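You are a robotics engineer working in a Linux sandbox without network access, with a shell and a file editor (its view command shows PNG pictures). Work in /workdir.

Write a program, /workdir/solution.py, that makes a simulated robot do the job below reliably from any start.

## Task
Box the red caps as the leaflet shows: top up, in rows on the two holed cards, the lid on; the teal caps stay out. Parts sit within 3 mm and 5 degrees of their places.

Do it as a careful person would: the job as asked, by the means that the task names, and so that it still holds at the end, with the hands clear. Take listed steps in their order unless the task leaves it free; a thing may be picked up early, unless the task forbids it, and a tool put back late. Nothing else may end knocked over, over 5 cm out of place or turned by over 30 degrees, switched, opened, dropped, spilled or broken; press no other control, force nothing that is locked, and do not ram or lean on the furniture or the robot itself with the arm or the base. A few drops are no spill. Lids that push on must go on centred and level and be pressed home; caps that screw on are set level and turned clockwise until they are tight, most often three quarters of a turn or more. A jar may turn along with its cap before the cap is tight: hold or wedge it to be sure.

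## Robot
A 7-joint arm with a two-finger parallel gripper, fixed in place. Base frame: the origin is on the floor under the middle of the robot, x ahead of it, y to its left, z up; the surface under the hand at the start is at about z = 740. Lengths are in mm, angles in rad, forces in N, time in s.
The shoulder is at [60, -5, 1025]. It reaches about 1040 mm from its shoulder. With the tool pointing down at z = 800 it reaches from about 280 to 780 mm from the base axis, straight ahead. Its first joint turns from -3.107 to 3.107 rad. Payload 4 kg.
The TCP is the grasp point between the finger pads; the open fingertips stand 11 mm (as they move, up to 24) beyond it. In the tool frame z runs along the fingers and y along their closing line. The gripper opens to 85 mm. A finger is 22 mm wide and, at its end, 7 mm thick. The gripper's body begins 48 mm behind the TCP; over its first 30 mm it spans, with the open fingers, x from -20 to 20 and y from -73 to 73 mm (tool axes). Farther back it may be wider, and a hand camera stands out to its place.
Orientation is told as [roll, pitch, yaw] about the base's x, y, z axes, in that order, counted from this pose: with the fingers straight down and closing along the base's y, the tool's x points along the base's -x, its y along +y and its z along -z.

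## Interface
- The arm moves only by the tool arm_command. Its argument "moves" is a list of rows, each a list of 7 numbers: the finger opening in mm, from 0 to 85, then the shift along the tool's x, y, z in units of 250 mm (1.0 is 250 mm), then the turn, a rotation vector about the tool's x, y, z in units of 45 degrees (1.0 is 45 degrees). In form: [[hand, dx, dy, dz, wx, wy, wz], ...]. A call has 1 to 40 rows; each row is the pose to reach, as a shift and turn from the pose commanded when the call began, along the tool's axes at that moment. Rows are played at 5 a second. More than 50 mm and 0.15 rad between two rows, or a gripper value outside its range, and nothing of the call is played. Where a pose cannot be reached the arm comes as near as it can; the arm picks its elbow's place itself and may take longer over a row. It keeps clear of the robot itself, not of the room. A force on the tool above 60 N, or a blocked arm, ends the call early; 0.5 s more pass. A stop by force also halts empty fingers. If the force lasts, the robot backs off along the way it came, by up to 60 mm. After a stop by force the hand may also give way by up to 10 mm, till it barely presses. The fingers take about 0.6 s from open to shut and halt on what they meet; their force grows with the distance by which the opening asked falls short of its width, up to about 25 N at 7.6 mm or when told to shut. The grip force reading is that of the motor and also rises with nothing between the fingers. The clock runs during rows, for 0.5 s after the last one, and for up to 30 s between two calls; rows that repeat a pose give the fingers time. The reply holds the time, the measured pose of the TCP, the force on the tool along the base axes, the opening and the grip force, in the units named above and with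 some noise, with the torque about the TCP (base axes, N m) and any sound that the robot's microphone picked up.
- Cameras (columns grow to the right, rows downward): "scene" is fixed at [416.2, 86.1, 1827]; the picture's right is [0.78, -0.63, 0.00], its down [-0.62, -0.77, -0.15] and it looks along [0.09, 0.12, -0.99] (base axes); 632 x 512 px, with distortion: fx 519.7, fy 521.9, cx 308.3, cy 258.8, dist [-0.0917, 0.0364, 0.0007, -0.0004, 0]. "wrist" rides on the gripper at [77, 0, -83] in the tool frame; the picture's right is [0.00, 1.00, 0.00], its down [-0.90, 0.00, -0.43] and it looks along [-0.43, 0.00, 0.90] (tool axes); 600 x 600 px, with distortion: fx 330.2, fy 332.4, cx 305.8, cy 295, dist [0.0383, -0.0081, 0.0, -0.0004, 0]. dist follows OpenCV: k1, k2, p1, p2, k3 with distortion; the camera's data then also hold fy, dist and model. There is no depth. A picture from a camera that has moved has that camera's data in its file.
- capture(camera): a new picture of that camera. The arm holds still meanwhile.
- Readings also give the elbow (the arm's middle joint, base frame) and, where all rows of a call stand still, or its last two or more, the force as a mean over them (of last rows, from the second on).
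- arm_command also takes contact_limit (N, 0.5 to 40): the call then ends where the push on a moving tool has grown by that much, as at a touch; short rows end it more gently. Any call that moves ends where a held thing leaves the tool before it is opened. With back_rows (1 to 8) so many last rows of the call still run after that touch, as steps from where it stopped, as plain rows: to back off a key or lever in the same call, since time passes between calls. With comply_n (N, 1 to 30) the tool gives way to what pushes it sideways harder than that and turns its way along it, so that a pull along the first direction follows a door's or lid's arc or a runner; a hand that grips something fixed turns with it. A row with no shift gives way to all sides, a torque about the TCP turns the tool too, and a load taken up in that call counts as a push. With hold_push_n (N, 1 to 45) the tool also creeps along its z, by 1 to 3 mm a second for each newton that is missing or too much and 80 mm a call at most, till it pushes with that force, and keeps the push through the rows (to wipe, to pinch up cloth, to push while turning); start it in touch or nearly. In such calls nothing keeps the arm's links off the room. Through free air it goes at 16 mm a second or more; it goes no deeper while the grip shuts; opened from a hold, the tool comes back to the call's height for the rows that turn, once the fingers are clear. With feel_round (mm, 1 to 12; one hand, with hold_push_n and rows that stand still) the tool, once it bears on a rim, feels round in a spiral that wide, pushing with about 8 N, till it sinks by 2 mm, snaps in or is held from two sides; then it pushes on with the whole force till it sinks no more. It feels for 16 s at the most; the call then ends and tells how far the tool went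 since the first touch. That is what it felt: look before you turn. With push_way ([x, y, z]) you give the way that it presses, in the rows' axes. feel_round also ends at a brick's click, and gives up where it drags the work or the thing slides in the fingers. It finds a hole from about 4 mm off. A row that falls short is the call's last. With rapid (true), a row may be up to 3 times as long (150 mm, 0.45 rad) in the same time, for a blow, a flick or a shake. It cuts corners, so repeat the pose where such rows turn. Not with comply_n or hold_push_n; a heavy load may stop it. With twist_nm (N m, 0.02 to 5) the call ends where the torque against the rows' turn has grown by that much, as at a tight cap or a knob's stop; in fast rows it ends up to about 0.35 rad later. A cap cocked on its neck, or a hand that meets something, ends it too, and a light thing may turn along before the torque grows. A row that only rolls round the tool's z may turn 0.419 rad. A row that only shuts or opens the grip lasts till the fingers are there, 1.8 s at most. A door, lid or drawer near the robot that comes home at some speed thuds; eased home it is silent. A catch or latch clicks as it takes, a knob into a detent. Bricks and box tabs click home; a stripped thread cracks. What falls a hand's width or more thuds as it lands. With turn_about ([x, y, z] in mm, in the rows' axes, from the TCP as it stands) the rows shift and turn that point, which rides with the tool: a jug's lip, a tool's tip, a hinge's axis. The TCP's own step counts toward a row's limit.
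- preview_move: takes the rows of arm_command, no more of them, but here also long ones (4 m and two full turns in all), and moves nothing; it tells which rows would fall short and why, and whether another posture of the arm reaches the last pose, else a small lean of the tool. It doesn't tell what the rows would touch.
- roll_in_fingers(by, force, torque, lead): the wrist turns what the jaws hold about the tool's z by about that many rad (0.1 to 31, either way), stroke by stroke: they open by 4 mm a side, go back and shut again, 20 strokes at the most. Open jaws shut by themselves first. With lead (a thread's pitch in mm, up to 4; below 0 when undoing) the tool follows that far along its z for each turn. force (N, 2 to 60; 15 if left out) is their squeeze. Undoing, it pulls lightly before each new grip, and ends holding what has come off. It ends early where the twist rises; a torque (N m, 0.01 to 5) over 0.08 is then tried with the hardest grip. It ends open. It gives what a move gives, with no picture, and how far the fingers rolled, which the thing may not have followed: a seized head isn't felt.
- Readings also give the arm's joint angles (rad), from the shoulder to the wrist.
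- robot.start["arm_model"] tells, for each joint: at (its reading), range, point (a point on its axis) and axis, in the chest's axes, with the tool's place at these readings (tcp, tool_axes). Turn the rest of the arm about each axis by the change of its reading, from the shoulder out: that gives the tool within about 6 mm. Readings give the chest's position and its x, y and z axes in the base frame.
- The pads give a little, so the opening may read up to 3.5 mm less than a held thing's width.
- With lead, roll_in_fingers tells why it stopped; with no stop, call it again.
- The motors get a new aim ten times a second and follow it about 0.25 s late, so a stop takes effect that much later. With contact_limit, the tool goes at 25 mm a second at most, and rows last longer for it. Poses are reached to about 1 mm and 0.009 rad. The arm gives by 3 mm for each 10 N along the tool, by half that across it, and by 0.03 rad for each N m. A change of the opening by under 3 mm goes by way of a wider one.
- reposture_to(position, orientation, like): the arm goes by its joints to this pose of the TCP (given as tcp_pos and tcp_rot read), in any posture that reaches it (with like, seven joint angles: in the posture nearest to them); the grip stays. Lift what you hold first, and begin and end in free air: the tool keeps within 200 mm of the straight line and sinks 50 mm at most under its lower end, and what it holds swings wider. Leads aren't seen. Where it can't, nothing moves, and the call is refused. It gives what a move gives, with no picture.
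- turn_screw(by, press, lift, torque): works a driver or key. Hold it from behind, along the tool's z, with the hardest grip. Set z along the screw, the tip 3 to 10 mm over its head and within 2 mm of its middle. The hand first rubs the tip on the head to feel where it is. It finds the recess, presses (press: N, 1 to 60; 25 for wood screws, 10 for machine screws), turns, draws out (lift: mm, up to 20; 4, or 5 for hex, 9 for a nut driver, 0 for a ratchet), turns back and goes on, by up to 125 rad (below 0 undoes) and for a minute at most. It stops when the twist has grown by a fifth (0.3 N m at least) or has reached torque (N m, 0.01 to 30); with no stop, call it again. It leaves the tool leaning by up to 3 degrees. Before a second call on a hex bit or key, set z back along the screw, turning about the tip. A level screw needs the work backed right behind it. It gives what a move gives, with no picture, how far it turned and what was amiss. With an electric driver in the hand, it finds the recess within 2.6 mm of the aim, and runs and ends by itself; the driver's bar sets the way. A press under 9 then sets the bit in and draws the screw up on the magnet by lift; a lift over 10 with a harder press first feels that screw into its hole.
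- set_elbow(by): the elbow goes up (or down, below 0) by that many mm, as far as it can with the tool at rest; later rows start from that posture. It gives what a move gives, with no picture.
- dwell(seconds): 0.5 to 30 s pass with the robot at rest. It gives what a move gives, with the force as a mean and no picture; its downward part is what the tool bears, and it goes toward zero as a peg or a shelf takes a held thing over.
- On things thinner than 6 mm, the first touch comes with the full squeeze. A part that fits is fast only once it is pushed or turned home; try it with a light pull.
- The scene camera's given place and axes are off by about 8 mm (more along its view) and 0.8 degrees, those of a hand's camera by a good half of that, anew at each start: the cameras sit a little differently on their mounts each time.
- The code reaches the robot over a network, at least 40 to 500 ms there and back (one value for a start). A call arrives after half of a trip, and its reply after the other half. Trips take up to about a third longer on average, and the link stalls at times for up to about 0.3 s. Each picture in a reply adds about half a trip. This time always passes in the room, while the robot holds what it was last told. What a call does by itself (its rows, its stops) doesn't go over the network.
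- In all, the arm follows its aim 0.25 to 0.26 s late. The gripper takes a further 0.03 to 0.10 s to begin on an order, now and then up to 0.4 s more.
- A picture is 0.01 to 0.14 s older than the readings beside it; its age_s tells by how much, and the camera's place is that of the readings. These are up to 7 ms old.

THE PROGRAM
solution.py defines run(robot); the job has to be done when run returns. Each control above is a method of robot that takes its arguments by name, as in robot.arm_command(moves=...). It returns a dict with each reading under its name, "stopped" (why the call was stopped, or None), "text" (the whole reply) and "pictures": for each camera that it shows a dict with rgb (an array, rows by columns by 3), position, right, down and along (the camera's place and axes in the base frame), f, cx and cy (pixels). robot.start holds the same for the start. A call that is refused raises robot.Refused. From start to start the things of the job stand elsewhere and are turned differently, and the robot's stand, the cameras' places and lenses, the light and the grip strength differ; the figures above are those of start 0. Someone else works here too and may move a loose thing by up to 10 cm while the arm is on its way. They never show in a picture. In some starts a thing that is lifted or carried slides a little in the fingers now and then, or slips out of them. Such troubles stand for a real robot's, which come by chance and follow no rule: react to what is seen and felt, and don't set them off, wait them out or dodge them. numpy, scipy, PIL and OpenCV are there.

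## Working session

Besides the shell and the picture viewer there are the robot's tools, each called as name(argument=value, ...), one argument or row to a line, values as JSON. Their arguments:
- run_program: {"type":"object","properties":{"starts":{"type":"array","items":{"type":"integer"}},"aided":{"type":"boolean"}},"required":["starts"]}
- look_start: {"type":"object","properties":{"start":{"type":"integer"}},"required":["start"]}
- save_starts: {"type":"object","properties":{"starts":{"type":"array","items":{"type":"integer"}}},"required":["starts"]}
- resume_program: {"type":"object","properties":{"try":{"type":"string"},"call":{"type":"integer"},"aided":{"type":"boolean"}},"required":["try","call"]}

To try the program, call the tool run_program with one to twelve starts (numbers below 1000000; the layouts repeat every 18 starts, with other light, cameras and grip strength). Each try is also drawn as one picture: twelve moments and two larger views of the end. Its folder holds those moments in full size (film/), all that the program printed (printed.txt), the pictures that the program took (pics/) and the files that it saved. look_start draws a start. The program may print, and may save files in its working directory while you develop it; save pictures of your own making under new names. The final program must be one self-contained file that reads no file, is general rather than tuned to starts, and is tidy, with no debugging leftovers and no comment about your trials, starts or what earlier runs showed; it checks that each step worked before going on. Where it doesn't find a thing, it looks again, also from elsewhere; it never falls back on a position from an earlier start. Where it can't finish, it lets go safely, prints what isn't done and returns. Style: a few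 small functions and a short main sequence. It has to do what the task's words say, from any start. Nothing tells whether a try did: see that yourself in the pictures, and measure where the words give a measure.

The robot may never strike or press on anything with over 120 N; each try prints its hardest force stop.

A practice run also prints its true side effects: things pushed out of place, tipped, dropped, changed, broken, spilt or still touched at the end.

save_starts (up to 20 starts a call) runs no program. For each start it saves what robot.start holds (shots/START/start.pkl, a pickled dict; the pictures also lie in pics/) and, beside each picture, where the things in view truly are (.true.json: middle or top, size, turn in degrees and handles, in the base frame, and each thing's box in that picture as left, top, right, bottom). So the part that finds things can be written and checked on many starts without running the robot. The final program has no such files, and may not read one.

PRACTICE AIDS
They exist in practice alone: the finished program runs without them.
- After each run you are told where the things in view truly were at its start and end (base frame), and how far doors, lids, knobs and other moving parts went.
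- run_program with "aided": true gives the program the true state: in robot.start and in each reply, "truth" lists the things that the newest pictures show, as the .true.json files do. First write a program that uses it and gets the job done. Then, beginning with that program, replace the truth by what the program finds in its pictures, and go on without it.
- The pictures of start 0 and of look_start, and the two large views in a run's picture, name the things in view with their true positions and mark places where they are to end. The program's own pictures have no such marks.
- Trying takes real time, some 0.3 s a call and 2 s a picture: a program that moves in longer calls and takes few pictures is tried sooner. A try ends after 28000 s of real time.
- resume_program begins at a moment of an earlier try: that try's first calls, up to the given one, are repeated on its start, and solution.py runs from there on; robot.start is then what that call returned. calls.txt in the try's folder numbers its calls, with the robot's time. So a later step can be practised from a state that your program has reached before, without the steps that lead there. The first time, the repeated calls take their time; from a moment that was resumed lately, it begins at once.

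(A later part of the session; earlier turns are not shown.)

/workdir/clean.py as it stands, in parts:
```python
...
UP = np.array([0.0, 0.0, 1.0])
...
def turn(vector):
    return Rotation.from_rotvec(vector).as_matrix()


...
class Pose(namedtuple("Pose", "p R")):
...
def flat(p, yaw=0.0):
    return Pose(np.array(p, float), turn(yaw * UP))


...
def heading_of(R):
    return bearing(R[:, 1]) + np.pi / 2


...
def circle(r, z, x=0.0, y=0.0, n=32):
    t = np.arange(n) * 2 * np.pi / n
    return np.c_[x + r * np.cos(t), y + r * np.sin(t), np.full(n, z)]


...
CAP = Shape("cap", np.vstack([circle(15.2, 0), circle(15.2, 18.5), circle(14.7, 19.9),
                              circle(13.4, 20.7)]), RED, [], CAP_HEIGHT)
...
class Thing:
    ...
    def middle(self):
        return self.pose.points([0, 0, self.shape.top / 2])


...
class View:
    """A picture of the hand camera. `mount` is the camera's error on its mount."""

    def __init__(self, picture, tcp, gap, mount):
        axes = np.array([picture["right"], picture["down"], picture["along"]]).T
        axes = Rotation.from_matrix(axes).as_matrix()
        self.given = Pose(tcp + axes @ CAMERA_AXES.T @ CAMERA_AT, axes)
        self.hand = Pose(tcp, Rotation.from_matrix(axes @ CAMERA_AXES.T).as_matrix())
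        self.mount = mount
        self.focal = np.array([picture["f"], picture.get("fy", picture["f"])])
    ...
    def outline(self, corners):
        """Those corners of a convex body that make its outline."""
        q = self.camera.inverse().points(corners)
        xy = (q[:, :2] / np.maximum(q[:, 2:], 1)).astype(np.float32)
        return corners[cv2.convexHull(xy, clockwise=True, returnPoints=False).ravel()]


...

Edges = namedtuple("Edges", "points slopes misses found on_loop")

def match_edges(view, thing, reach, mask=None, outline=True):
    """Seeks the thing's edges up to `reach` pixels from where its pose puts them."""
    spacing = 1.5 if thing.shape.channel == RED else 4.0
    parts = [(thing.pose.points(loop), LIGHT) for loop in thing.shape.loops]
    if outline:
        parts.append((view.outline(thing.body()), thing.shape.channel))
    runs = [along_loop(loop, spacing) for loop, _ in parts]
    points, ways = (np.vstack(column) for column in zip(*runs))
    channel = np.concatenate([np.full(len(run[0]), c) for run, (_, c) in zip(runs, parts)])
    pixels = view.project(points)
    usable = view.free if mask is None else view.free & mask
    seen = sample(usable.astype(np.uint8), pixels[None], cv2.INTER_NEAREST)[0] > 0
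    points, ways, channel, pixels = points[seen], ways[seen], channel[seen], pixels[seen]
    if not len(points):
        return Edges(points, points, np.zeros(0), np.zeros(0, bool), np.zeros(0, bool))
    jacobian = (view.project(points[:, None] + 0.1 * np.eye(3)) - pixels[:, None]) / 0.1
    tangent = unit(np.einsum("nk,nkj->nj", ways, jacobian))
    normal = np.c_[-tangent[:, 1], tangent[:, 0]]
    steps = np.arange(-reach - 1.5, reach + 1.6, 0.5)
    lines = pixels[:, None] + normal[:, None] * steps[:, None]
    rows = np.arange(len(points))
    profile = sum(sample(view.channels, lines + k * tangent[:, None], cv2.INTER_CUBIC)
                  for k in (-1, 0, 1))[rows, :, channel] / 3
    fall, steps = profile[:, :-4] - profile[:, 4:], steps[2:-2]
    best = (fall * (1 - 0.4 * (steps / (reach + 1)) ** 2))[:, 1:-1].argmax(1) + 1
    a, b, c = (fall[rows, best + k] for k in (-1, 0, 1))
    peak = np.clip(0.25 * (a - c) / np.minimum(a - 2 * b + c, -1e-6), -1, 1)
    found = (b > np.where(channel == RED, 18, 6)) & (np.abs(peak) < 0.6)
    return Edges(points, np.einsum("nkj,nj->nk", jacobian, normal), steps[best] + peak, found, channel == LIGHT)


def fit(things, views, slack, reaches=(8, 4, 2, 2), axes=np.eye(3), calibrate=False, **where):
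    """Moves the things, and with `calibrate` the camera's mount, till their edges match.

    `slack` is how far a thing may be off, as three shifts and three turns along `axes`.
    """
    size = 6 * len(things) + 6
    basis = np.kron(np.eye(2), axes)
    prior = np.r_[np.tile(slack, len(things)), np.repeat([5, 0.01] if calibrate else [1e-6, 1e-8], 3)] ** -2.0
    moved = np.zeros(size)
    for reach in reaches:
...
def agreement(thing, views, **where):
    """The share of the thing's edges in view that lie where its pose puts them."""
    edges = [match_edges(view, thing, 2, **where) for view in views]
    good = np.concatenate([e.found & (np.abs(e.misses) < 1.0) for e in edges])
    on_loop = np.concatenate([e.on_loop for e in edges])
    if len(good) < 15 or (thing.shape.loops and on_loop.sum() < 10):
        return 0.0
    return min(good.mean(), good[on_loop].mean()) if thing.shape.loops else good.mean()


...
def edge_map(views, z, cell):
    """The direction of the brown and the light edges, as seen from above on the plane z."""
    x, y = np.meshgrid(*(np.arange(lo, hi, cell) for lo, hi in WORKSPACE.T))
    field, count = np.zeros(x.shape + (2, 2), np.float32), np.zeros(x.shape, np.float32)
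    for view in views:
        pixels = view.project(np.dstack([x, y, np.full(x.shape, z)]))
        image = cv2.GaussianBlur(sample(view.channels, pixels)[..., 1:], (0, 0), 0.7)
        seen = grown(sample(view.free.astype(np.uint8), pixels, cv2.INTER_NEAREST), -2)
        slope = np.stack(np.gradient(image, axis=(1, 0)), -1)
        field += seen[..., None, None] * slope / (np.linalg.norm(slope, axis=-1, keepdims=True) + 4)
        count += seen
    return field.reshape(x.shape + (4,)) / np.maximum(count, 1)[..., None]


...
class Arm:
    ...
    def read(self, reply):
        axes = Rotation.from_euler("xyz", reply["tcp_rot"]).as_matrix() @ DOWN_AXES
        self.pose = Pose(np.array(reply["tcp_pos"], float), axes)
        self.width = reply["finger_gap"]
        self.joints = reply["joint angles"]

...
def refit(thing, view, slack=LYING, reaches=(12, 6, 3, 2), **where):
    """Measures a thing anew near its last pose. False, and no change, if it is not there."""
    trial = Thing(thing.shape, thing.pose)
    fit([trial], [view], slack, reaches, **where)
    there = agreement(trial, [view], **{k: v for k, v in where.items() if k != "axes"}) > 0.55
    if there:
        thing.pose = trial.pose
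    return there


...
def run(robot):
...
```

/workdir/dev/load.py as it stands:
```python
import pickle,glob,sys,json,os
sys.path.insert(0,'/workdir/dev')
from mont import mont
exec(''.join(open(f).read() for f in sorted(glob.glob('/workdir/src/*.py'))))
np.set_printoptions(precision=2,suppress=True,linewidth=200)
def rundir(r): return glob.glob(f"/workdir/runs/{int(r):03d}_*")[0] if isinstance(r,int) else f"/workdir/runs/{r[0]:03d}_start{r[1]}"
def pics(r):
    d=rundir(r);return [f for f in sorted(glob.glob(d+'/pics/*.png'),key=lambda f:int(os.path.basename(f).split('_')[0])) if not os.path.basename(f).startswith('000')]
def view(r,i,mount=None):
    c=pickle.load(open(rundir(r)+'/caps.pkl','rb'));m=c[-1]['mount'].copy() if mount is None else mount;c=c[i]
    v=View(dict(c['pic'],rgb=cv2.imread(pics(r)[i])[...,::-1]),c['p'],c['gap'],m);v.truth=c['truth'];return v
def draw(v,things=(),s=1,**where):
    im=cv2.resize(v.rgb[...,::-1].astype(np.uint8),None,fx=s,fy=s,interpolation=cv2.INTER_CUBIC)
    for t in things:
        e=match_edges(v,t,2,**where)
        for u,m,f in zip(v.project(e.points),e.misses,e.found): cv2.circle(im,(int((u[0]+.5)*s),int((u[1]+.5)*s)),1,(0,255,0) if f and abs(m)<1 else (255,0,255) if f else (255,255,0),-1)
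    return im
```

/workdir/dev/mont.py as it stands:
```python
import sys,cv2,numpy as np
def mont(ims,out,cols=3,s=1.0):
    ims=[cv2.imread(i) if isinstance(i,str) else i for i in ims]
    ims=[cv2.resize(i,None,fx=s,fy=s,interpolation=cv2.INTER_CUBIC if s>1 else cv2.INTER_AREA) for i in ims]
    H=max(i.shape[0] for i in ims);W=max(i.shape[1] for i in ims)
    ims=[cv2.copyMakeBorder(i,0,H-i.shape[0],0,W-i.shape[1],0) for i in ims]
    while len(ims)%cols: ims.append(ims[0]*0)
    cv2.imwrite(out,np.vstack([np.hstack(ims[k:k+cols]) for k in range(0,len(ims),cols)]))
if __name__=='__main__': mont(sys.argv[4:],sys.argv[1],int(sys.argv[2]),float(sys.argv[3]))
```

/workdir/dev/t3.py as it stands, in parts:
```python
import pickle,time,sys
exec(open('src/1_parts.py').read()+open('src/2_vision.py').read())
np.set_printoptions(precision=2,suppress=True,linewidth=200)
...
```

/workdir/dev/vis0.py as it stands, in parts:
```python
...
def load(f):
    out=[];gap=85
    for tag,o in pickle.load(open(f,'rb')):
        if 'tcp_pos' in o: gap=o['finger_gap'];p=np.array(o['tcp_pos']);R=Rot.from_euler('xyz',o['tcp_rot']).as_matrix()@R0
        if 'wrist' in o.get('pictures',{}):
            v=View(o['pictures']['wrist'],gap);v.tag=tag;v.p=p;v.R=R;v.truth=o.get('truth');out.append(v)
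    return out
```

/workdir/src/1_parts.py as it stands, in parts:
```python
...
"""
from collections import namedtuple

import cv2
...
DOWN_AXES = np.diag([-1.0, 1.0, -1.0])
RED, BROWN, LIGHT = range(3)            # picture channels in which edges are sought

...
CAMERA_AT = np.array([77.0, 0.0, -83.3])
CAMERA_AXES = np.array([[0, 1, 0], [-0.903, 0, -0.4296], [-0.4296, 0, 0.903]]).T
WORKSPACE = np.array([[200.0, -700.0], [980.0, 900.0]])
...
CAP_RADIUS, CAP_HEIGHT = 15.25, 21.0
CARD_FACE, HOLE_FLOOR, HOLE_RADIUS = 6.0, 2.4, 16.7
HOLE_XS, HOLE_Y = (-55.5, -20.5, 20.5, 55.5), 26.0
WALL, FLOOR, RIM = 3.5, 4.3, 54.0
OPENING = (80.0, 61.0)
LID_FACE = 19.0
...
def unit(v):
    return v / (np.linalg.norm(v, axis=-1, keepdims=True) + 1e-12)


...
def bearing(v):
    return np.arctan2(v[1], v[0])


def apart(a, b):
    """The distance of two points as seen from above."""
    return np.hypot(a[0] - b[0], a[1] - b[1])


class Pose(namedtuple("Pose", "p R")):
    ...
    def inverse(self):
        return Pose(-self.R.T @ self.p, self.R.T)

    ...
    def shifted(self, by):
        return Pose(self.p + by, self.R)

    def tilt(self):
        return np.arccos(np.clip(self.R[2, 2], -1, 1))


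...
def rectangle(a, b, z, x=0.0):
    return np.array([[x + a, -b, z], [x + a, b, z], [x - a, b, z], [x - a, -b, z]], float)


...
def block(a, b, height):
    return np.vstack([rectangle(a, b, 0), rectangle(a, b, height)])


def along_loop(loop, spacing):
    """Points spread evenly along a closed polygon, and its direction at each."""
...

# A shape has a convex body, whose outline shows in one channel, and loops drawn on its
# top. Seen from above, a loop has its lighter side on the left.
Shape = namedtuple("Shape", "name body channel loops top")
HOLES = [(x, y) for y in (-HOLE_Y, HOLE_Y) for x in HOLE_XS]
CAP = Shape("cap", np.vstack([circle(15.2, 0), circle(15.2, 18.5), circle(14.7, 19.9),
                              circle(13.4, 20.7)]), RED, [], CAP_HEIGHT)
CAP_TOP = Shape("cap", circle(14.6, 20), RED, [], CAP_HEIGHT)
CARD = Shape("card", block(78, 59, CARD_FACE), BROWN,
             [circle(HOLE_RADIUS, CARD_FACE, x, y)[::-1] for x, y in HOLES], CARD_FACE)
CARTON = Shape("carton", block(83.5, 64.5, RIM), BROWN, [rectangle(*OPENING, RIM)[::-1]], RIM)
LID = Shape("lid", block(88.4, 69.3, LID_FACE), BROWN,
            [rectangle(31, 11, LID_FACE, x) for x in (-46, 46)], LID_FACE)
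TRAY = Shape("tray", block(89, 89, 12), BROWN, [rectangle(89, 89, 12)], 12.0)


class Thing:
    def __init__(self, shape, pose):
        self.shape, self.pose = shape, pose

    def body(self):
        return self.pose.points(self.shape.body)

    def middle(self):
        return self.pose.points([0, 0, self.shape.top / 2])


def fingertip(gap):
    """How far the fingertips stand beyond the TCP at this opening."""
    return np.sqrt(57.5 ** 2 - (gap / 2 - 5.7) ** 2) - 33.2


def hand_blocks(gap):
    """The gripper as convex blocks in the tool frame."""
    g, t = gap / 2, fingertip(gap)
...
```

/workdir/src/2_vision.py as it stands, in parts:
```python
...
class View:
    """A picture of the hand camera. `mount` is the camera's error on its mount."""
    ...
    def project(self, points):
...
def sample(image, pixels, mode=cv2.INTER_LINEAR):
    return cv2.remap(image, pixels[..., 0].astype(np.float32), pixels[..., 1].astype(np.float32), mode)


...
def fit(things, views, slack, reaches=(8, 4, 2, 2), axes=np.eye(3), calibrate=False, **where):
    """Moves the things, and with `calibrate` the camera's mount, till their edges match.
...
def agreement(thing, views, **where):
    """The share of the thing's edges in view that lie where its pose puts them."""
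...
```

```bash
cd /workdir; grep -vE "^    " runs/008_start0/dbg.txt | sed -n '11,$p' | sed 's/\[ */[/g; s/  */ /g' | cut -c1-170; cat > /tmp/a.py <<'E'
exec(open('/workdir/dev/load.py').read())
p=pics(8)[8:]
mont([cv2.imread(f)[120:440,150:470] for f in p],'v/a.png',6,0.8)
mont([cv2.resize(cv2.imread(f)[150:310,225:385],None,fx=2,fy=2,interpolation=2) for f in p[2:6]+p[8:12]],'v/b.png',4,1)
E
python3 /tmp/a.py
```

```text
[31 74s] pic 8 [457.6 139.3 823.5] q [0.4 0.7 0.6 1.9 -0.9 1.1 -0.5]
[33 78s] settle 1.0 [-0.3 1.8 -0.1][4 4 -1] > [-0.1 0.4 0.2][-3 -3 -1]
[35 81s] close_on True cap err [0.3 -0.5 -0.2] w 30.0 head -70 lean -25
[39 88s] pic 9 [446.5 92.4 784. ] q [1.4 1.4 1.1 1.7 -0.2 1.1 -1.9]
[40 91s] STOP stopped in row 9: the force on the tool changed by as much as was aske [445.3, 92.1, 766.1] F [-0.1, -0.6, -1.0] gap 30.0
[46 100s] pic 10 [398. 72.1 829. ] q [0.3 0.4 0.1 2.3 0.1 0.2 -0.3]
[46 100s] refit cap True ag 1.00 [447.8 60.1 755.5] r[-89.3 -18.8 9.2] true [446.0, 71.0, 755.0] 12.0 tilt 91
[49 106s] pic 11 [444.4 35.7 836.6] q [-0.2 0.5 -0.4 2. 0.3 0.7 1.1]
[49 106s] refit cap True ag 0.97 [448. 60.2 755.1] r[-90.3 -19.6 9.7] true [446.0, 71.0, 755.0] 12.0 tilt 91
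[53 116s] pic 12 [443.8 107.3 836.1] q [0.5 0.5 0.4 2. -0.3 0.7 -1.5]
[53 116s] refit cap True ag 1.00 [447.8 60.5 754.7] r[-92.3 -20. 10. ] true [446.0, 71.0, 755.0] 12.0 tilt 91
[56 121s] pic 13 [406. 71.6 1057.3] q [0.5 -0. 0.2 1.9 0.1 1.1 -0.3]
[56 121s] refit cap True ag 1.00 [448. 60.1 754.6] r[-94.2 -19.9 10.9] true [446.0, 71.0, 755.0] 12.0 tilt 91
[60 128s] pic 14 [449.3 59.1 823.1] q [0. 0.6 0.3 1.9 -0.7 0.9 -0.6]
[63 132s] settle 1.0 [0. 1. -0.1][-4 2 1] > [0.1 1. 0.1][-4 1 1] > [0.4 -0.5 0.1][3 -5 2]
[65 136s] close_on True cap err [0.7 -0.9 0. ] w 30.8 head -81 lean -25
[69 143s] pic 15 [448.3 86.6 786.3] q [1.3 1.3 0.9 1.7 0.1 1. -2.1]
[70 145s] STOP stopped in row 9: the force on the tool changed by as much as was aske [447.4, 87.5, 766.6] F [-0.2, -0.3, 0.7] gap 30.8
[76 155s] pic 16 [399.2 70.8 823.1] q [0.1 0.4 -0.2 2.3 0.5 0.3 -0.7]
[76 155s] refit cap True ag 1.00 [450.4 71.8 763.5] r[179.2 -1.1 27.6] true [450.0, 72.0, 750.0] 82.0 tilt 180
[79 161s] pic 17 [447.3 37.2 834.6] q [-0.5 0.7 -0.8 2. 0.7 0.8 0.8]
[79 161s] refit cap True ag 0.81 [450.4 73.1 763.6] r[175.5 3.6 27.5] true [450.0, 72.0, 750.0] 82.0 tilt 180
[83 170s] pic 18 [448.8 108. 834.5] q [0.3 0.5 -0. 2. -0. 0.7 -1.8]
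[83 170s] refit cap True ag 0.89 [450.7 71.2 763.5] r[-168.5 2.5 26.3] true [450.0, 72.0, 750.0] 82.0 tilt 180
[86 175s] pic 19 [410.6 73.2 1056.2] q [0.1 -0. -0.2 1.9 0.1 1.1 -0.3]
[86 175s] refit cap True ag 1.00 [451.1 70.9 763.6] r[-169.8 2.1 26.7] true [450.0, 72.0, 750.0] 82.0 tilt 180
[86 175s] real 154
```

View /workdir/v/b.png

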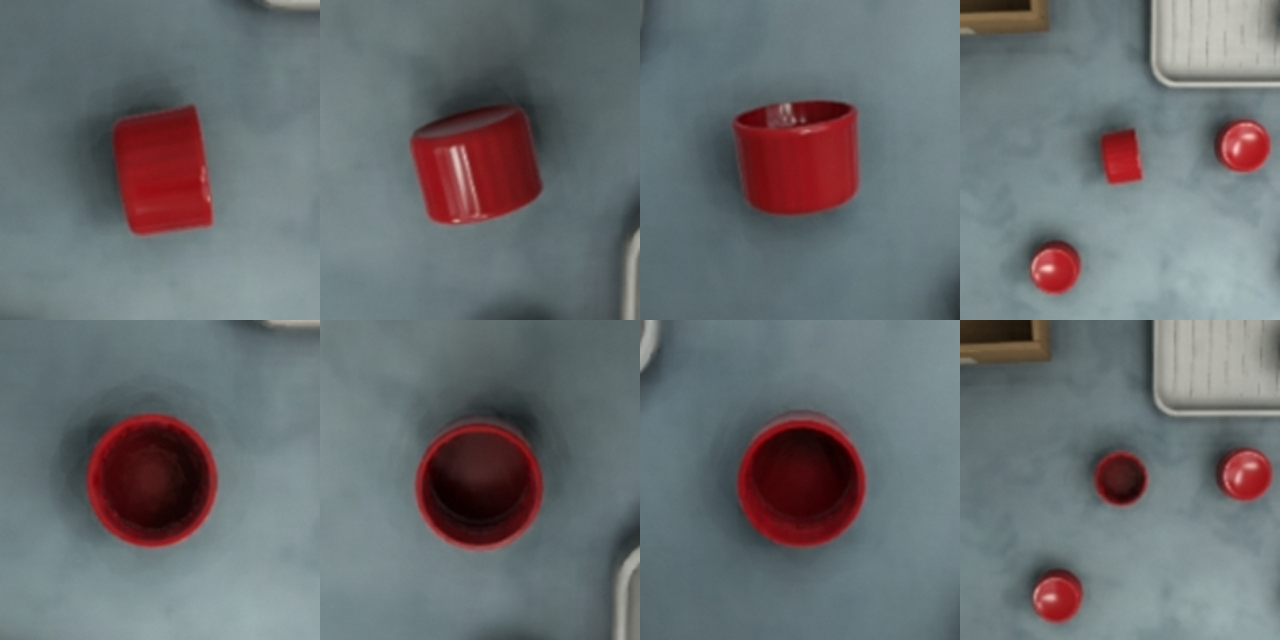

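```bash
cd /workdir; cat > /tmp/ev.py <<'E'
exec(open('/workdir/dev/load.py').read())
S=pickle.load(open('/tmp/capset.pkl','rb'))
def hol(v,p):
    out=[]
    for img in (v.rgb[...,0]-v.rgb[...,1],v.rgb[...,0]):
        f=lambda rs:np.median(sample(img,v.project(p+np.vstack([circle(r,20.7) for r in rs]))[None]))
        out+=[f((6,9,11.5))/f((14,))]
    return out
E=[]
for s in S:
    if s['kind']!='hover': continue
    v=View(dict(s['pic'],rgb=cv2.imread(s['f'])[...,::-1]),s['p'],s['gap'],s['m'])
    q=s['true'][0];t=Thing(CAP,flat([q[0],q[1],740 if q[2]<752 else 744]));fit([t],[v],(20,20,1,1e-4,1e-4,1e-4),(12,6,3,2))
    E.append(hol(v,t.pose.p))
E=np.array(E);print(np.percentile(E,[0,2,50,100],axis=0))
for i in (16,17,18,19):
    v=view(8,i);t=Thing(CAP,flat([450,72,740]));fit([t],[v],(20,20,1,1e-4,1e-4,1e-4),(12,6,3,2));print(hol(v,t.pose.p),agreement(t,[v]))
for i in (34,37,38,40):
    print([(t['centre'],t['tilt']) for t in view((7,4),i).truth if t['name']=='drained cap' and t['centre'][2]>755.5])
E
python3 /tmp/ev.py
```

```text
[[1.32 0.97]
 [1.37 1.  ]
 [1.6  1.17]
 [2.14 1.35]]
[np.float32(0.41634357), np.float32(0.3915709)] 0.421875
[np.float32(0.49525034), np.float32(0.3945483)] 0.4666666666666667
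[np.float32(0.70880246), np.float32(0.5234423)] 0.6666666666666666
[np.float32(0.6610191), np.float32(0.6159918)] 0.7045454545454546
[([536.0, 210.0, 757.0], 0), ([589.0, 208.0, 757.0], 0), ([593.0, 321.0, 759.0], 8), ([542.0, 322.0, 757.0], 0), ([590.0, 243.0, 757.0], 0), ([593.0, 285.0, 757.0], 0)]
[([536.0, 210.0, 757.0], 0), ([590.0, 208.0, 757.0], 0), ([593.0, 321.0, 759.0], 8), ([542.0, 322.0, 757.0], 0), ([591.0, 243.0, 757.0], 0), ([593.0, 285.0, 757.0], 0)]
[([536.0, 210.0, 757.0], 0), ([590.0, 207.0, 757.0], 0), ([593.0, 320.0, 759.0], 8), ([542.0, 321.0, 757.0], 0), ([591.0, 243.0, 757.0], 0), ([594.0, 284.0, 757.0], 0)]
[([536.0, 210.0, 757.0], 0), ([590.0, 208.0, 757.0], 0), ([594.0, 319.0, 757.0], 0), ([542.0, 322.0, 757.0], 0), ([591.0, 243.0, 757.0], 0), ([594.0, 285.0, 757.0], 0)]
```

```bash
cd /workdir; cat > /tmp/ev.py <<'E'
exec(open('/workdir/dev/load.py').read())
S=pickle.load(open('/tmp/capset.pkl','rb'))
V=[(s,View(dict(s['pic'],rgb=cv2.imread(s['f'])[...,::-1]),s['p'],s['gap'],s['m'])) for s in S[::2] if s['kind']!='top']
U=[view(8,i) for i in range(10,20)]
for name,prof in {'old':[(15.2,0),(15.2,18.5),(14.7,19.9),(13.4,20.7)],
   'a':[(15.6,0),(15.2,18.5),(14.7,19.9),(13.4,20.7)],
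   'b':[(15.6,0),(15.1,18.5),(14.7,20.1),(13.4,21)],
   'c':[(15.5,0),(15.2,18.5),(14.8,20.1),(13.4,21)],
   'd':[(15.6,0),(15.3,18.5),(14.9,20.1),(13.6,21)]}.items():
    C=CAP._replace(body=np.vstack([circle(*x) for x in prof]));res={}
    for s,v in V:
        q=s['true'][0];z0=q[2]-10.4
        if s['kind']=='hover': z0=740 if q[2]<752 else 744
        p=np.array([q[0],q[1],z0]);t=Thing(C,flat(p))
        if s['kind']=='held': fit([t],[v],(4,1,2,.005,.05,.005),(16,8,4,2,2),axes=v.hand.R)
        else: fit([t],[v],(20,20,1,1e-4,1e-4,1e-4),(12,6,3,2))
        res.setdefault(s['kind'],[]).append([*(turn(-heading_of(v.hand.R)*UP)@(t.pose.p-p)),agreement(t,[v])])
    print(name,*[f"{k} {np.mean(e,0)} sd {np.std(e,0)[:3]} minag {np.min(e,0)[3]:.2f}" for k,e in res.items()])
    o=[]
    for v in U[6:]:
        t=Thing(C,Pose(np.array([450,72,761.]),turn([np.pi,0,0])));fit([t],[v],(20,20,2,1e-4,1e-4,1e-4),(12,6,3,2));o+=[t.middle()[2]-750.4,agreement(t,[v])]
    for v in U[:4]:
        t=Thing(C,Pose(np.array([447.8,60.3,755.]),turn([0,0,.17])@turn([-np.pi/2,0,0])));fit([t],[v],(20,20,2,1e-4,1e-4,.1),(12,6,3,2));o+=[t.middle()[2]-755.3,agreement(t,[v])]
    print('   ',np.array(o))
E
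python3 /tmp/ev.py
```

```text
old hover [-0.01  0.02  0.18  0.99] sd [0.39 0.37 0.33] minag 0.84 held [ 0.39 -0.17  0.59  1.  ] sd [0.34 0.31 0.44] minag 0.97
    [ 3.69  1.    2.87  0.73  0.93  0.88  0.38  0.75  0.1   1.   -0.9   1.   -0.31  1.   -0.05  1.  ]
a hover [-0.68  0.01 -0.73  0.99] sd [0.4  0.37 0.35] minag 0.83 held [-0.6  -0.18 -0.39  1.  ] sd [0.33 0.31 0.44] minag 0.97
    [ 0.03  1.   -0.77  0.78 -0.79  0.92  1.2   1.   -0.13  0.85 -2.25  1.   -1.72  0.97 -0.34  0.98]
b hover [-0.61  0.01 -0.7   0.99] sd [0.39 0.37 0.33] minag 0.83 held [-0.78 -0.17 -0.78  1.  ] sd [0.34 0.31 0.44] minag 0.97
    [ 0.03  1.   -0.7   0.76 -0.54  0.93  1.2   1.   -1.38  1.   -2.86  1.   -1.77  0.99 -0.33  0.98]
c hover [-0.53  0.01 -0.82  0.99] sd [0.39 0.37 0.33] minag 0.82 held [-0.63 -0.16 -0.75  1.  ] sd [0.34 0.31 0.43] minag 0.97
    [ 0.91  1.    0.05  0.75  0.29  0.9   1.1   1.   -1.32  1.   -2.79  1.   -1.72  0.99 -0.37  0.98]
d hover [-0.78  0.   -1.35  0.99] sd [0.39 0.37 0.27] minag 0.79 held [-0.97 -0.18 -1.2   1.  ] sd [0.34 0.31 0.42] minag 0.97
    [ 0.03  1.   -0.73  0.74 -0.4   0.9   1.2   1.   -1.58  0.99 -3.35  1.   -2.25  1.   -0.5   0.98]
```

```bash
cd /workdir; for s in 7 8 9; do echo $s; grep -E "^    tray" runs/007_start$s/dbg.txt; grep -E "^    cap" runs/007_start$s/dbg.txt | tail -3;  done; grep -h "close_on" runs/007_start[789]/dbg.txt | grep -v "lean 0" | cut -c1-100; grep -E "^    " runs/007_start8/dbg.txt | cut -c1-100
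```

```text
7
    tray [575.  -35.3 740.8] r[-0. -0. 90.]
    tray [586.3 388.6 740.1] r[ 0.  0. 89.]
    cap [563.6 560.6 740.4] r[0.  0.  1.7] true [563.0, 561.0, 750.0] -29.0 tilt 0
    cap [584.3 340.3 744. ] r[0. 0. 0.]
    cap [520.3 -43.4 744. ] r[0. 0. 0.]
8
    tray [ 581.9 -322.   740.9] r[-0.  -0.  86.9]
    tray [586.1  80.9 740.5] r[-0.   0.  89.5]
    tray [ 770.6 -122.   744.9] r[ 0.   0.  88.8]
    cap [ 382.9 -145.2  740.1] r[0.  0.  5.1] true [383.0, -145.0, 750.0] -41.0 tilt 0
    cap [584.8  27.  744. ] r[0. 0. 0.]
    cap [ 530.2 -314.4  744. ] r[0. 0. 0.]
9
    tray [ 580.5 -131.8  741.2] r[-0.  -0.  91.8]
    tray [575.9 294.6 740.8] r[-0.  0. 90.]
    cap [377.  285.9 740.2] r[-0.   0.   2.4] true [377.0, 286.0, 750.0] -67.0 tilt 0
    cap [574.4 243.8 744. ] r[0. 0. 0.]
    cap [ 528.5 -132.9  744. ] r[0. 0. 0.]
[210 383s] close_on True card err [ 0.7 -0.5  0.7] w 3.9 head -1 lean 22
[305 541s] close_on True cap err [ 0.4 -0.   0.4] w 30.3 head 72 lean 10
[337 598s] close_on True cap err [ 0.2 -0.3 -0. ] w 29.7 head 72 lean 10
[372 657s] close_on True cap err [-0.5 -0.   0.4] w 30.0 head 42 lean 10
[401 709s] close_on True cap err [ 0.3  0.2 -0.6] w 30.4 head 57 lean 22
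[429 761s] close_on True lid err [-0.6  0.3  0.2] w 4.0 head 1 lean 2
[35 93s] close_on True card err [ 0.2 -1.  -0. ] w 3.9 head -1 lean 4
[219 407s] close_on True card err [ 1.  -1.3 -0.8] w 3.9 head 2 lean 14
[364 650s] close_on True cap err [ 0.8 -0.1  0.3] w 30.4 head -1 lean 10
[410 733s] close_on True cap err [ 0.8 -0.4  0.8] w 30.4 head -76 lean 14
[442 793s] close_on True lid err [-0.2 -0.5  0.6] w 4.0 head -1 lean 2
[35 87s] close_on True card err [ 0.9  0.1 -0.4] w 3.8 head 2 lean 2
[233 387s] close_on True card err [ 0.1  0.4 -0.8] w 3.9 head 2 lean 10
[420 667s] close_on True cap err [ 0.8 -0.9  2.1] w 30.3 head 45 lean 18
    carton [ 565.5 -108.4  740.1] r[ -0.   -0.  -91.5] true [566.0, -108.0, 767.0] -91.0 tilt 0
    lid [ 751.  -120.6  740.1] r[-0.   0.  88.8]
    card [765.7 101.5 740.1] r[-0.   0.  89.3] true [766.0, 102.0, 752.0] -91.0 tilt 0
    card [ 755.9 -310.   740.1] r[-0.  -0.  92.3] true [756.0, -310.0, 752.0] -88.0 tilt 0
    cap [782.8 225.9 734.3] r[ 0.  -0.  -7.3] true [781.0, 225.0, 750.0] 45.0 tilt 0
    cap [653.1  65.1 743.7] r[-0.  -0.  -1.6] true [653.0, 65.0, 754.0] 176.0 tilt 0
    cap [651.6 134.1 743.6] r[ 0.  -0.   7.6] true [652.0, 134.0, 754.0] -79.0 tilt 0
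    cap [ 634.9 -311.6  743. ] r[ -0.   -0.  -18.1] true [635.0, -311.0, 754.0] -71.0 tilt 0
    cap [452.8 186.6 739.8] r[0.  0.  0.1] true [453.0, 187.0, 750.0] 16.0 tilt 0
    cap [535.9 133.  743.6] r[-0.   0.  -6.6] true [536.0, 133.0, 754.0] -90.0 tilt 0
    cap [ 406.7 -312.8  740.3] r[ 0.   0.  -9.6]
    cap [383.4  80.  740.6] r[-0.   0.   0.8] true [383.0, 81.0, 750.0] -12.0 tilt 0
    cap [356.7  18.3 739.9] r[-0.   0.   5.4] true [357.0, 18.0, 750.0] 22.0 tilt 0
    cap [327.5 -78.8 740.3] r[-0.  0.  5.] true [328.0, -79.0, 750.0] -143.0 tilt 0
    cap [ 638.6 -394.2  741.8] r[-0.  -0.  -9.9]
    cap [ 561.4 -461.5  741.3] r[ -0.   -0.  -11.3] true [562.0, -461.0, 750.0] -109.0 tilt 0
    cap [ 461.5 -475.5  741.8] r[-0.   0.  -6.4] true [462.0, -475.0, 750.0] 178.0 tilt 0
    cap [ 423.  -406.   741.1] r[  0.    0.  -10.4]
    cap [ 382.9 -145.2  740.1] r[0.  0.  5.1] true [383.0, -145.0, 750.0] -41.0 tilt 0
    tray [ 581.9 -322.   740.9] r[-0.  -0.  86.9]
    tray [586.1  80.9 740.5] r[-0.   0.  89.5]
    tray [ 770.6 -122.   744.9] r[ 0.   0.  88.8]
    cap [584.8  27.  744. ] r[0. 0. 0.]
    cap [ 530.2 -314.4  744. ] r[0. 0. 0.]
```

```bash
cd /workdir; mkdir -p old && cp -r src old/src_007 && python3 - <<'E'
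def sub(f,a,b):
    s=open(f).read(); assert a in s,(f,a); open(f,'w').write(s.replace(a,b))
f='src/1_parts.py'
sub(f,'from collections import namedtuple\n','import copy\nfrom collections import namedtuple\n')
sub(f,'RED, BROWN, LIGHT = range(3)            # picture','RED, TEAL, BROWN, LIGHT = range(4)      # picture')
s=open(f).read()
a=s.index('# A shape has a convex body');b=s.index('def fingertip')
s=s[:a]+'''# A shape has a convex body, whose outline shows in one channel, and loops drawn on its
# top. Seen from above, a loop has its lighter side on the left.
Shape = namedtuple("Shape", "name body channel loops top")
HOLES = [(x, y) for y in (HOLE_Y, -HOLE_Y) for x in HOLE_XS]
CAP = Shape("cap", np.vstack([circle(15.35, 0), circle(15.2, 18.5), circle(14.7, 19.9),
                              circle(13.4, 20.7)]), RED, [], CAP_HEIGHT)
TEAL_CAP = CAP._replace(channel=TEAL)
CAP_TOP = CAP._replace(body=circle(14.8, 19.9))
CARD = Shape("card", block(78, 59, CARD_FACE), BROWN,
             [circle(HOLE_RADIUS, CARD_FACE, x, y)[::-1] for x, y in HOLES], CARD_FACE)
CARD_HOLES = CARD._replace(channel=None)
CARTON = Shape("carton", block(83.5, 64.5, RIM), BROWN, [rectangle(*OPENING, RIM)[::-1]], RIM)
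LID = Shape("lid", block(88.4, 69.3, LID_FACE), BROWN,
            [rectangle(31, 11, LID_FACE, x) for x in (-46, 46)], LID_FACE)
TRAY = Shape("tray", block(89, 89, 12), BROWN, [rectangle(89, 89, 12)], 12.0)


class Thing:
    def __init__(self, shape, pose):
        self.shape, self.pose = shape, pose

    def body(self):
        return self.pose.points(self.shape.body)

    def middle(self):
        return self.pose.points([0, 0, self.shape.top / 2])

    def set_axes(self, axes):
        """Turns the thing about its middle."""
        self.pose = Pose(self.middle() - axes[:, 2] * self.shape.top / 2, axes)


'''+s[b:]
open(f,'w').write(s)
E
cat > src/2_vision.py <<'E'
# ---------------------------------------------------------------- pictures

# How far a thing may be off when it is measured: three shifts and three turns.
LYING = (20, 20, 0.5, 1e-4, 1e-4, 0.2)
STANDING = (20, 20, 3, 1e-4, 1e-4, 1e-4)
FALLEN = (20, 20, 20, 0.3, 0.3, 0.3)


class View:
    """A picture of the hand camera. `mount` is the camera's error on its mount."""

    def __init__(self, picture, tcp, gap, mount):
        axes = np.array([picture["right"], picture["down"], picture["along"]]).T
        axes = Rotation.from_matrix(axes).as_matrix()
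        self.given = Pose(tcp + axes @ CAMERA_AXES.T @ CAMERA_AT, axes)
        self.hand = Pose(tcp, Rotation.from_matrix(axes @ CAMERA_AXES.T).as_matrix())
        self.mount = mount
        self.focal = np.array([picture["f"], picture.get("fy", picture["f"])])
        self.centre = np.array([picture["cx"], picture["cy"]])
        self.dist = np.array(picture.get("dist", np.zeros(5)), float)
        self.rgb = picture["rgb"].astype(np.float32)
        r, g, b = cv2.split(self.rgb)
        redness = 120 * np.tanh((r - 2 * g + b) / 100)      # levels off, so highlights make no edge
        self.channels = np.dstack([redness, g - r, r - b, (r + g + b) / 3])
        r, g, b = cv2.split(cv2.GaussianBlur(self.rgb, (0, 0), 0.8))
        self.patches = {RED: (r - g > 0.42 * (r + 10)) & (r - b > 0.38 * (r + 10)) & (g - b < 0.25 * r),
                        TEAL: (b - r > 0.45 * (b + 10)) & (g - r > 0.38 * (g + 10))}
        self.free = np.zeros(r.shape, bool)
        self.free[4:-4, 4:-4] = True
        self.free &= ~self.covered([self.hand.points(corners) for corners in hand_blocks(gap)], 9)

    @property
    def camera(self):
        return self.given @ Pose(self.mount[:3], turn(self.mount[3:]))

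    def project(self, points):
        q = self.camera.inverse().points(points)
        x, y = np.moveaxis(np.clip(q[..., :2] / np.maximum(q[..., 2:], 1), -1.6, 1.6), -1, 0)
        k1, k2, p1, p2, k3 = self.dist
        rr = x * x + y * y
        k = 1 + rr * (k1 + rr * (k2 + rr * k3))
        bent = np.stack([x * k + 2 * p1 * x * y + p2 * (rr + 2 * x * x),
                         y * k + 2 * p2 * x * y + p1 * (rr + 2 * y * y)], -1)
        return bent * self.focal + self.centre

    def on_plane(self, pixel, z):
        lens = np.array([[self.focal[0], 0, self.centre[0]], [0, self.focal[1], self.centre[1]], [0, 0, 1]])
        xy = cv2.undistortPoints(np.array([[pixel]], float), lens, self.dist).ravel()
        camera = self.camera
        ray = camera.R @ [xy[0], xy[1], 1]
        return camera.p + ray * (z - camera.p[2]) / min(ray[2], -1e-3)

    def covered(self, bodies, margin=0):
        """The pixels that these convex bodies cover."""
        mask = np.zeros(self.rgb.shape[:2], np.uint8)
        for corners in bodies:
            cv2.fillConvexPoly(mask, cv2.convexHull(np.round(self.project(corners)).astype(np.int32)), 1)
        return grown(mask, margin)

    def only(self, mask):
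        """The same view, of which only these pixels count."""
        view = copy.copy(self)
        view.free = self.free & mask
        return view

    def without(self, things, margin):
        return self.only(~self.covered([thing.body() for thing in things], margin))

    def outline(self, corners):
        """Those corners of a convex body that make its outline."""
        q = self.camera.inverse().points(corners)
        xy = (q[:, :2] / np.maximum(q[:, 2:], 1)).astype(np.float32)
        return corners[cv2.convexHull(xy, clockwise=True, returnPoints=False).ravel()]


def grown(mask, margin):
    kernel = np.ones((2 * abs(margin) + 1,) * 2, np.uint8)
    return (cv2.dilate if margin > 0 else cv2.erode)(mask.astype(np.uint8), kernel) > 0


def sample(image, pixels, mode=cv2.INTER_LINEAR):
    return cv2.remap(image, pixels[..., 0].astype(np.float32), pixels[..., 1].astype(np.float32), mode)


def within(mask, pixels):
    return sample(mask.view(np.uint8), np.reshape(pixels, (-1,) + pixels.shape[-2:]), cv2.INTER_NEAREST) > 0


Edges = namedtuple("Edges", "points slopes misses found on_loop")


def match_edges(view, thing, reach):
    """Seeks the thing's edges up to `reach` pixels from where its pose puts them."""
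    parts = [(thing.pose.points(loop), LIGHT) for loop in thing.shape.loops]
    if thing.shape.channel is not None:
        parts.append((view.outline(thing.body()), thing.shape.channel))
    runs = [along_loop(loop, 4.0 if thing.shape.loops else 1.5) for loop, _ in parts]
    points, ways = (np.vstack(column) for column in zip(*runs))
    channel = np.concatenate([np.full(len(run[0]), c) for run, (_, c) in zip(runs, parts)])
    pixels = view.project(points)
    seen = within(view.free, pixels)[0]
    points, ways, channel, pixels = points[seen], ways[seen], channel[seen], pixels[seen]
    if not len(points):
        return Edges(points, points, np.zeros(0), np.zeros(0, bool), np.zeros(0, bool))
    jacobian = (view.project(points[:, None] + 0.1 * np.eye(3)) - pixels[:, None]) / 0.1
    tangent = unit(np.einsum("nk,nkj->nj", ways, jacobian))
    normal = np.c_[-tangent[:, 1], tangent[:, 0]]
    steps = np.arange(-reach - 1.5, reach + 1.6, 0.5)
    lines = pixels[:, None] + normal[:, None] * steps[:, None]
    rows = np.arange(len(points))
    profile = sum(sample(view.channels, lines + k * tangent[:, None], cv2.INTER_CUBIC)
                  for k in (-1, 0, 1))[rows, :, channel] / 3
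    fall, steps = profile[:, :-4] - profile[:, 4:], steps[2:-2]
    best = (fall * (1 - 0.4 * (steps / (reach + 1)) ** 2))[:, 1:-1].argmax(1) + 1
    a, b, c = (fall[rows, best + k] for k in (-1, 0, 1))
    peak = np.clip(0.25 * (a - c) / np.minimum(a - 2 * b + c, -1e-6), -1, 1)
    found = (b > np.where(channel < BROWN, 15, 6)) & (np.abs(peak) < 0.6)
    return Edges(points, np.einsum("nkj,nj->nk", jacobian, normal), steps[best] + peak, found, channel == LIGHT)


def fit(things, views, slack, reaches, axes=np.eye(3), calibrate=False):
    """Moves the things, and with `calibrate` the camera's mount, till their edges match."""
    size = 6 * len(things) + 6
    basis = np.kron(np.eye(2), axes)
    prior = np.r_[np.tile(slack, len(things)), np.repeat([5, 0.01] if calibrate else [1e-6, 1e-8], 3)] ** -2.0
    moved = np.zeros(size)
    for reach in reaches:
        terms = []
        for i, thing in enumerate(things):
            for view in views:
                e = match_edges(view, thing, reach)
                points, slopes, camera = e.points[e.found], e.slopes[e.found], view.camera
                rows = np.hstack([np.c_[slopes, np.cross(points - thing.middle(), slopes)] @ basis,
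                                  -slopes @ camera.R, -np.cross(points - camera.p, slopes) @ camera.R])
                terms.append((np.r_[6 * i:6 * i + 6, size - 6:size], rows, e.misses[e.found]))
        step = np.zeros(size)
        for scale in np.geomspace(reach, max(reach / 5, 0.4), 6):
            lhs, rhs = np.diag(prior), -prior * moved
            for index, rows, misses in terms:
                weighted = rows.T / (1 + ((rows @ step[index] - misses) / scale) ** 2) ** 2
                lhs[np.ix_(index, index)] += weighted @ rows
                rhs[index] += weighted @ misses
            step = np.linalg.solve(lhs, rhs)
        moved += step
        for i, thing in enumerate(things):
            change = basis @ step[6 * i:6 * i + 6]
            thing.pose = thing.pose.shifted(change[:3])
            thing.set_axes(turn(change[3:]) @ thing.pose.R)
        if calibrate:
            views[0].mount += step[-6:]


def agreement(thing, views):
    """The share of the thing's edges in view that lie where its pose puts them."""
    edges = [match_edges(view, thing, 2) for view in views]
    good = np.concatenate([e.found & (np.abs(e.misses) < 1.0) for e in edges])
    on_loop = np.concatenate([e.on_loop for e in edges])
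    if len(good) < 12 or (thing.shape.loops and on_loop.sum() < 10):
        return 0.0
    return min(good.mean(), good[on_loop].mean()) if thing.shape.loops else good.mean()


def best_fit(shape, guesses, views, slack, reaches, axes=np.eye(3), enough=0.9):
    """Fits the shape from one guess after another. The best agreement, and that thing."""
    best = (0.0, None)
    for guess in guesses:
        thing = Thing(shape, guess)
        fit([thing], views, slack, reaches, axes)
        best = max(best, (agreement(thing, views), thing), key=lambda item: item[0])
        if best[0] > enough:
            break
    return best


def refit(thing, views, slack=LYING, reaches=(12, 6, 3, 2), least=0.6):
    """Measures a thing anew near its last pose. False, and no change, if it is not there."""
    score, found = best_fit(thing.shape, [thing.pose], views, slack, reaches)
    if score > least:
        thing.pose = found.pose
    return score > least


def cap_pixels(view, channel, z):
    """The middles of the patches of a colour that, at height z, are as wide as a cap."""
    solid = view.patches[channel].astype(np.uint8)
    contours, _ = cv2.findContours(solid, cv2.RETR_CCOMP, cv2.CHAIN_APPROX_SIMPLE)
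    cv2.drawContours(solid, [c for c in contours if cv2.contourArea(c) < 400], -1, 1, -1)
    depth = cv2.GaussianBlur(cv2.distanceTransform(solid & view.free, cv2.DIST_L2, 5), (0, 0), 1.5)
    peaks = np.argwhere((depth >= cv2.dilate(depth, np.ones((7, 7)))) & (depth > 3))
    kept = []
    for row, column in sorted(peaks, key=lambda rc: -depth[rc[0], rc[1]]):
        spot = view.on_plane((column, row), z)
        radius = (depth[row, column] + 1) * view.camera.inverse().points(spot)[2] / view.focal[0]
        inside = np.all(spot[:2] > WORKSPACE[0]) and np.all(spot[:2] < WORKSPACE[1])
        if inside and 8 < radius < 24 and all(apart(spot, other) > 22 for other, _ in kept):
            kept.append((spot, np.array([column, row])))
    return [pixel for _, pixel in kept]


def standing_caps(views, table):
    """A first guess at the red caps, which needs no exact camera."""
    caps = []
    for view in views:
        for pixel in cap_pixels(view, RED, table + 11):
            spot = view.on_plane(pixel, table + 11)
            if all(apart(spot, cap.pose.p) > 22 for cap in caps):
                caps.append(Thing(CAP, flat(spot - 10 * UP)))
    return caps


def cap_at(shape, view, pixel, views, table):
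    """The cap that shows at a pixel, standing, upside down or on its side, and its agreement."""
    def guesses(attitudes, heights):
        return [Pose(view.on_plane(pixel, table + z) - R[:, 2] * CAP_HEIGHT / 2, R) for z in heights for R in attitudes]

    best = best_fit(shape, guesses([np.eye(3)], [12]), views, STANDING, (6, 4, 2))
    if best[0] < 0.8:
        attitudes = [np.eye(3)] + [turn(k * np.pi / 4 * UP) @ turn([0, np.pi / 2, 0]) for k in range(4)]
        fallen = best_fit(shape, guesses(attitudes, [14, 29, 44, 62]), views, FALLEN, (8, 5, 3, 2))
        if fallen[0] > best[0] + 0.08 and table + 6 < fallen[1].middle()[2] < table + 80:
            return fallen
    return best


def find_caps(shape, views, table):
    """All caps of a colour that the views show."""
    caps = []
    for view in views:
        for pixel in cap_pixels(view, shape.channel, table + 11):
            if not view.covered([cap.body() for cap in caps], 2)[pixel[1], pixel[0]]:
                score, cap = cap_at(shape, view, pixel, views, table)
                if score > 0.5 and all(np.linalg.norm(cap.middle() - c.middle()) > 16 for c in caps):
                    caps.append(cap)
    return caps


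def hollow(cap, view):
    """Whether the upper end of a standing cap is the open one: dark inside a red ring."""
    end = cap.pose @ flat([0, 0, CAP_HEIGHT * (cap.pose.R[2, 2] > 0)])
    red = view.rgb[..., 0] - view.rgb[..., 1]
    inner, ring = (np.median(sample(red, view.project(end.points([circle(r, 0) for r in radii]))))
                   for radii in ((6, 9, 11.5), (14,)))
    return inner < 0.85 * ring


def edge_map(views, z, area, cell):
    """The direction of the brown and the light edges, as seen from above on the plane z."""
    x, y = np.meshgrid(*(np.arange(lo, hi, cell) for lo, hi in area.T))
    field, count = np.zeros(x.shape + (2, 2), np.float32), np.zeros(x.shape, np.float32)
    for view in views:
        pixels = view.project(np.dstack([x, y, np.full(x.shape, z)]))
        image = cv2.GaussianBlur(sample(view.channels, pixels)[..., BROWN:], (0, 0), 0.7)
        seen = grown(within(view.free, pixels), -2)
        slope = np.stack(np.gradient(image, axis=(1, 0)), -1)
        field += seen[..., None, None] * slope / (np.linalg.norm(slope, axis=-1, keepdims=True) + 4)
        count += seen
    return field.reshape(x.shape + (4,)) / np.maximum(count, 1)[..., None]


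def top_edges(shape, spacing):
    """Points on the edges of a shape's top, each with its weighted way to the lighter side,
    and the first of its two channels in an edge map."""
    for first, loops in ((0, [shape.body[-4:]]), (2, shape.loops)):
        points, ways = (np.vstack(column) for column in zip(*(along_loop(loop, spacing) for loop in loops)))
        yield points, np.cross(UP, ways) / len(points), first


def search(shape, views, z, cell=2.5, half=52):
    """All things of a shape that the views show lying flat at height z, the surest first."""
    field = np.pad(edge_map(views, z + shape.top, WORKSPACE, cell), ((half, half), (half, half), (0, 0)))
    yaws, scores = np.radians(np.arange(0, 180, 3)), []
    for yaw in yaws:
        pattern = np.zeros((2 * half + 1, 2 * half + 1, 4), np.float32)
        for points, normals, k in top_edges(shape, cell):
            column, row = (np.round(points @ turn(yaw * UP)[:2].T / cell).astype(int) + half).T
            pattern[row, column, k:k + 2] = normals @ turn(yaw * UP)[:2].T
        scores.append(cv2.matchTemplate(field, pattern, cv2.TM_CCORR))
    best, best_yaw = np.max(scores, 0), yaws[np.argmax(scores, 0)]
    found, kept = [], []
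    for _ in range(8):
        row, column = np.unravel_index(best.argmax(), best.shape)
        cv2.circle(best, (int(column), int(row)), int(40 / cell), -1, -1)
        guess = flat([*(WORKSPACE[0] + cell * np.array([column, row])), z], best_yaw[row, column])
        found.append(best_fit(shape, [guess], views, LYING, (5, 3, 2)))
    for score, thing in sorted(found, key=lambda item: -item[0]):
        if score > 0.55 and all(apart(thing.pose.p, other.pose.p) > 80 for other in kept):
            kept.append(thing)
    return kept


def search_fallen(shape, views, table, place, cell=2.5, layer=5.0):
    """A card or the lid near a place, however it leans, and its agreement.

    Many random poses climb toward the edges that the views show at each height.
    """
    origin = np.r_[place[:2] - 280, table]
    area = np.array([origin[:2], origin[:2] + 560])
    volume = np.array([cv2.GaussianBlur(edge_map(views, table + z, area, cell), (0, 0), 0.8)
                       for z in np.arange(0, 140, layer)])
    limit = np.array(volume.shape[2::-1]) - 1

    def poses(guesses):
        """A guess is x, y, the height of the lowest corner, two tilts and the yaw."""
        R = (Rotation.from_rotvec(guesses[:, 3:] * [1, 1, 0]) * Rotation.from_rotvec(guesses[:, 5:] * UP)).as_matrix()
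        return guesses[:, :3] - (R[:, 2] @ shape.body.T).min(1)[:, None] * UP, R

    def scores(guesses):
        p, R = poses(guesses)
        total = 0
        for points, normals, k in top_edges(shape, 12.0):
            cells = ((p - origin)[:, :, None] + R @ points.T) / np.array([cell, cell, layer])[:, None]
            x, y, z = np.clip(np.round(cells).astype(int), 0, limit[:, None]).transpose(1, 0, 2)
            total += np.einsum("npk,nkp->n", volume[z, y, x, k:k + 2], R[:, :2] @ normals.T)
        return total

    rng = np.random.default_rng(0)
    batches = [np.c_[rng.uniform(place[:2] - 170, place[:2] + 170, (20000, 2)), table + 56 * rng.random(20000) ** 3,
                     rng.normal(0, 0.35, (20000, 2)), rng.uniform(0, np.pi, 20000)] for _ in range(15)]
    guesses = np.vstack([batch[np.argsort(-scores(batch))[:60]] for batch in batches])
    for spread in np.geomspace(1, 0.15, 24):
        tries = guesses + spread * rng.normal(size=(16,) + guesses.shape) * [7, 7, 7, 0.14, 0.14, 0.1]
        tries[0] = guesses
        guesses = tries[scores(tries.reshape(-1, 6)).reshape(16, -1).argmax(0), np.arange(len(guesses))]
    best = guesses[np.argsort(-scores(guesses))[:25]]
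    return best_fit(shape, [Pose(*pair) for pair in zip(*poses(best))], views, FALLEN, (5, 3, 2, 2))


E
cat > dev/load.py <<'E'
import pickle,glob,sys,json,os,time
sys.path.insert(0,'/workdir/dev')
from mont import mont
exec(''.join(open(f).read() for f in sorted(glob.glob('/workdir/src/*.py'))))
np.set_printoptions(precision=2,suppress=True,linewidth=200)
def rundir(r): return glob.glob(f"/workdir/runs/{int(r):03d}_*")[0] if isinstance(r,int) else f"/workdir/runs/{r[0]:03d}_start{r[1]}"
def pics(r):
    d=rundir(r);return [f for f in sorted(glob.glob(d+'/pics/*.png'),key=lambda f:int(os.path.basename(f).split('_')[0])) if not os.path.basename(f).startswith('000')]
def view(r,i,mount=None):
    c=pickle.load(open(rundir(r)+'/caps.pkl','rb'));m=c[-1]['mount'].copy() if mount is None else mount;c=c[i]
    v=View(dict(c['pic'],rgb=cv2.imread(pics(r)[i])[...,::-1]),c['p'],c['gap'],m);v.truth=c['truth'];return v
def draw(v,things=(),s=1):
    im=cv2.resize(v.rgb[...,::-1].astype(np.uint8),None,fx=s,fy=s,interpolation=cv2.INTER_CUBIC)
    for t in things:
        e=match_edges(v,t,2)
        if len(e.points):
          for u,m,f in zip(v.project(e.points),e.misses,e.found): cv2.circle(im,(int((u[0]+.5)*s),int((u[1]+.5)*s)),1,(0,255,0) if f and abs(m)<1 else (255,0,255) if f else (255,255,0),-1)
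    return im
def ps(t): return f"{t.middle()} tilt {np.degrees(t.pose.tilt()):.0f} yaw {np.degrees(bearing(t.pose.R[:,0])):.0f}"
E
cat > /tmp/a.py <<'E'
exec(open('/workdir/dev/load.py').read())
V=[view((7,6),i) for i in range(10,14)]
for place in ([633,35],[560,100],[720,-60]):
    t=time.time();s,c=search_fallen(CARD,V,741.0,np.array(place+[0.]));print(s,ps(c),time.time()-t)
t=time.time();print([(ps(x),agreement(x,V)) for x in search(CARTON,V,741)],[(ps(x),agreement(x,V)) for x in search(CARD,V,741)],[(ps(x),agreement(x,V)) for x in search(LID,V,741)],time.time()-t)
t=time.time();C=find_caps(CAP,V,741);print(len(C),time.time()-t)
for x in C+find_caps(TEAL_CAP,V,741): print(ps(x),round(agreement(x,V),2))
mont([draw(v,[c]+C) for v in V],'v/a.png',2)
E
python3 /tmp/a.py
```

```text
0.8047493403693932 [628.84  36.08 779.62] tilt 30 yaw 95 27.89865207672119
0.8047493403693932 [628.84  36.08 779.63] tilt 30 yaw 95 26.693432569503784
0.8047493403693932 [628.84  36.08 779.62] tilt 30 yaw 95 24.566032648086548
[('[541.06 156.32 767.45] tilt 0 yaw 84', np.float64(0.835956917978459))] [('[747.96 338.33 744.06] tilt 0 yaw 92', np.float64(0.9651162790697675))] [('[743.59 125.4  750.41] tilt 0 yaw 96', np.float64(0.8569105691056911))] 17.817647218704224Traceback (most recent call last):
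  File "/tmp/a.py", line 6, in <module>
    t=time.time();C=find_caps(CAP,V,741);print(len(C),time.time()-t)
                    ~~~~~~~~~^^^^^^^^^^^
  File "<string>", line 737, in find_caps
NameError: name 'cap_spots' is not defined
```

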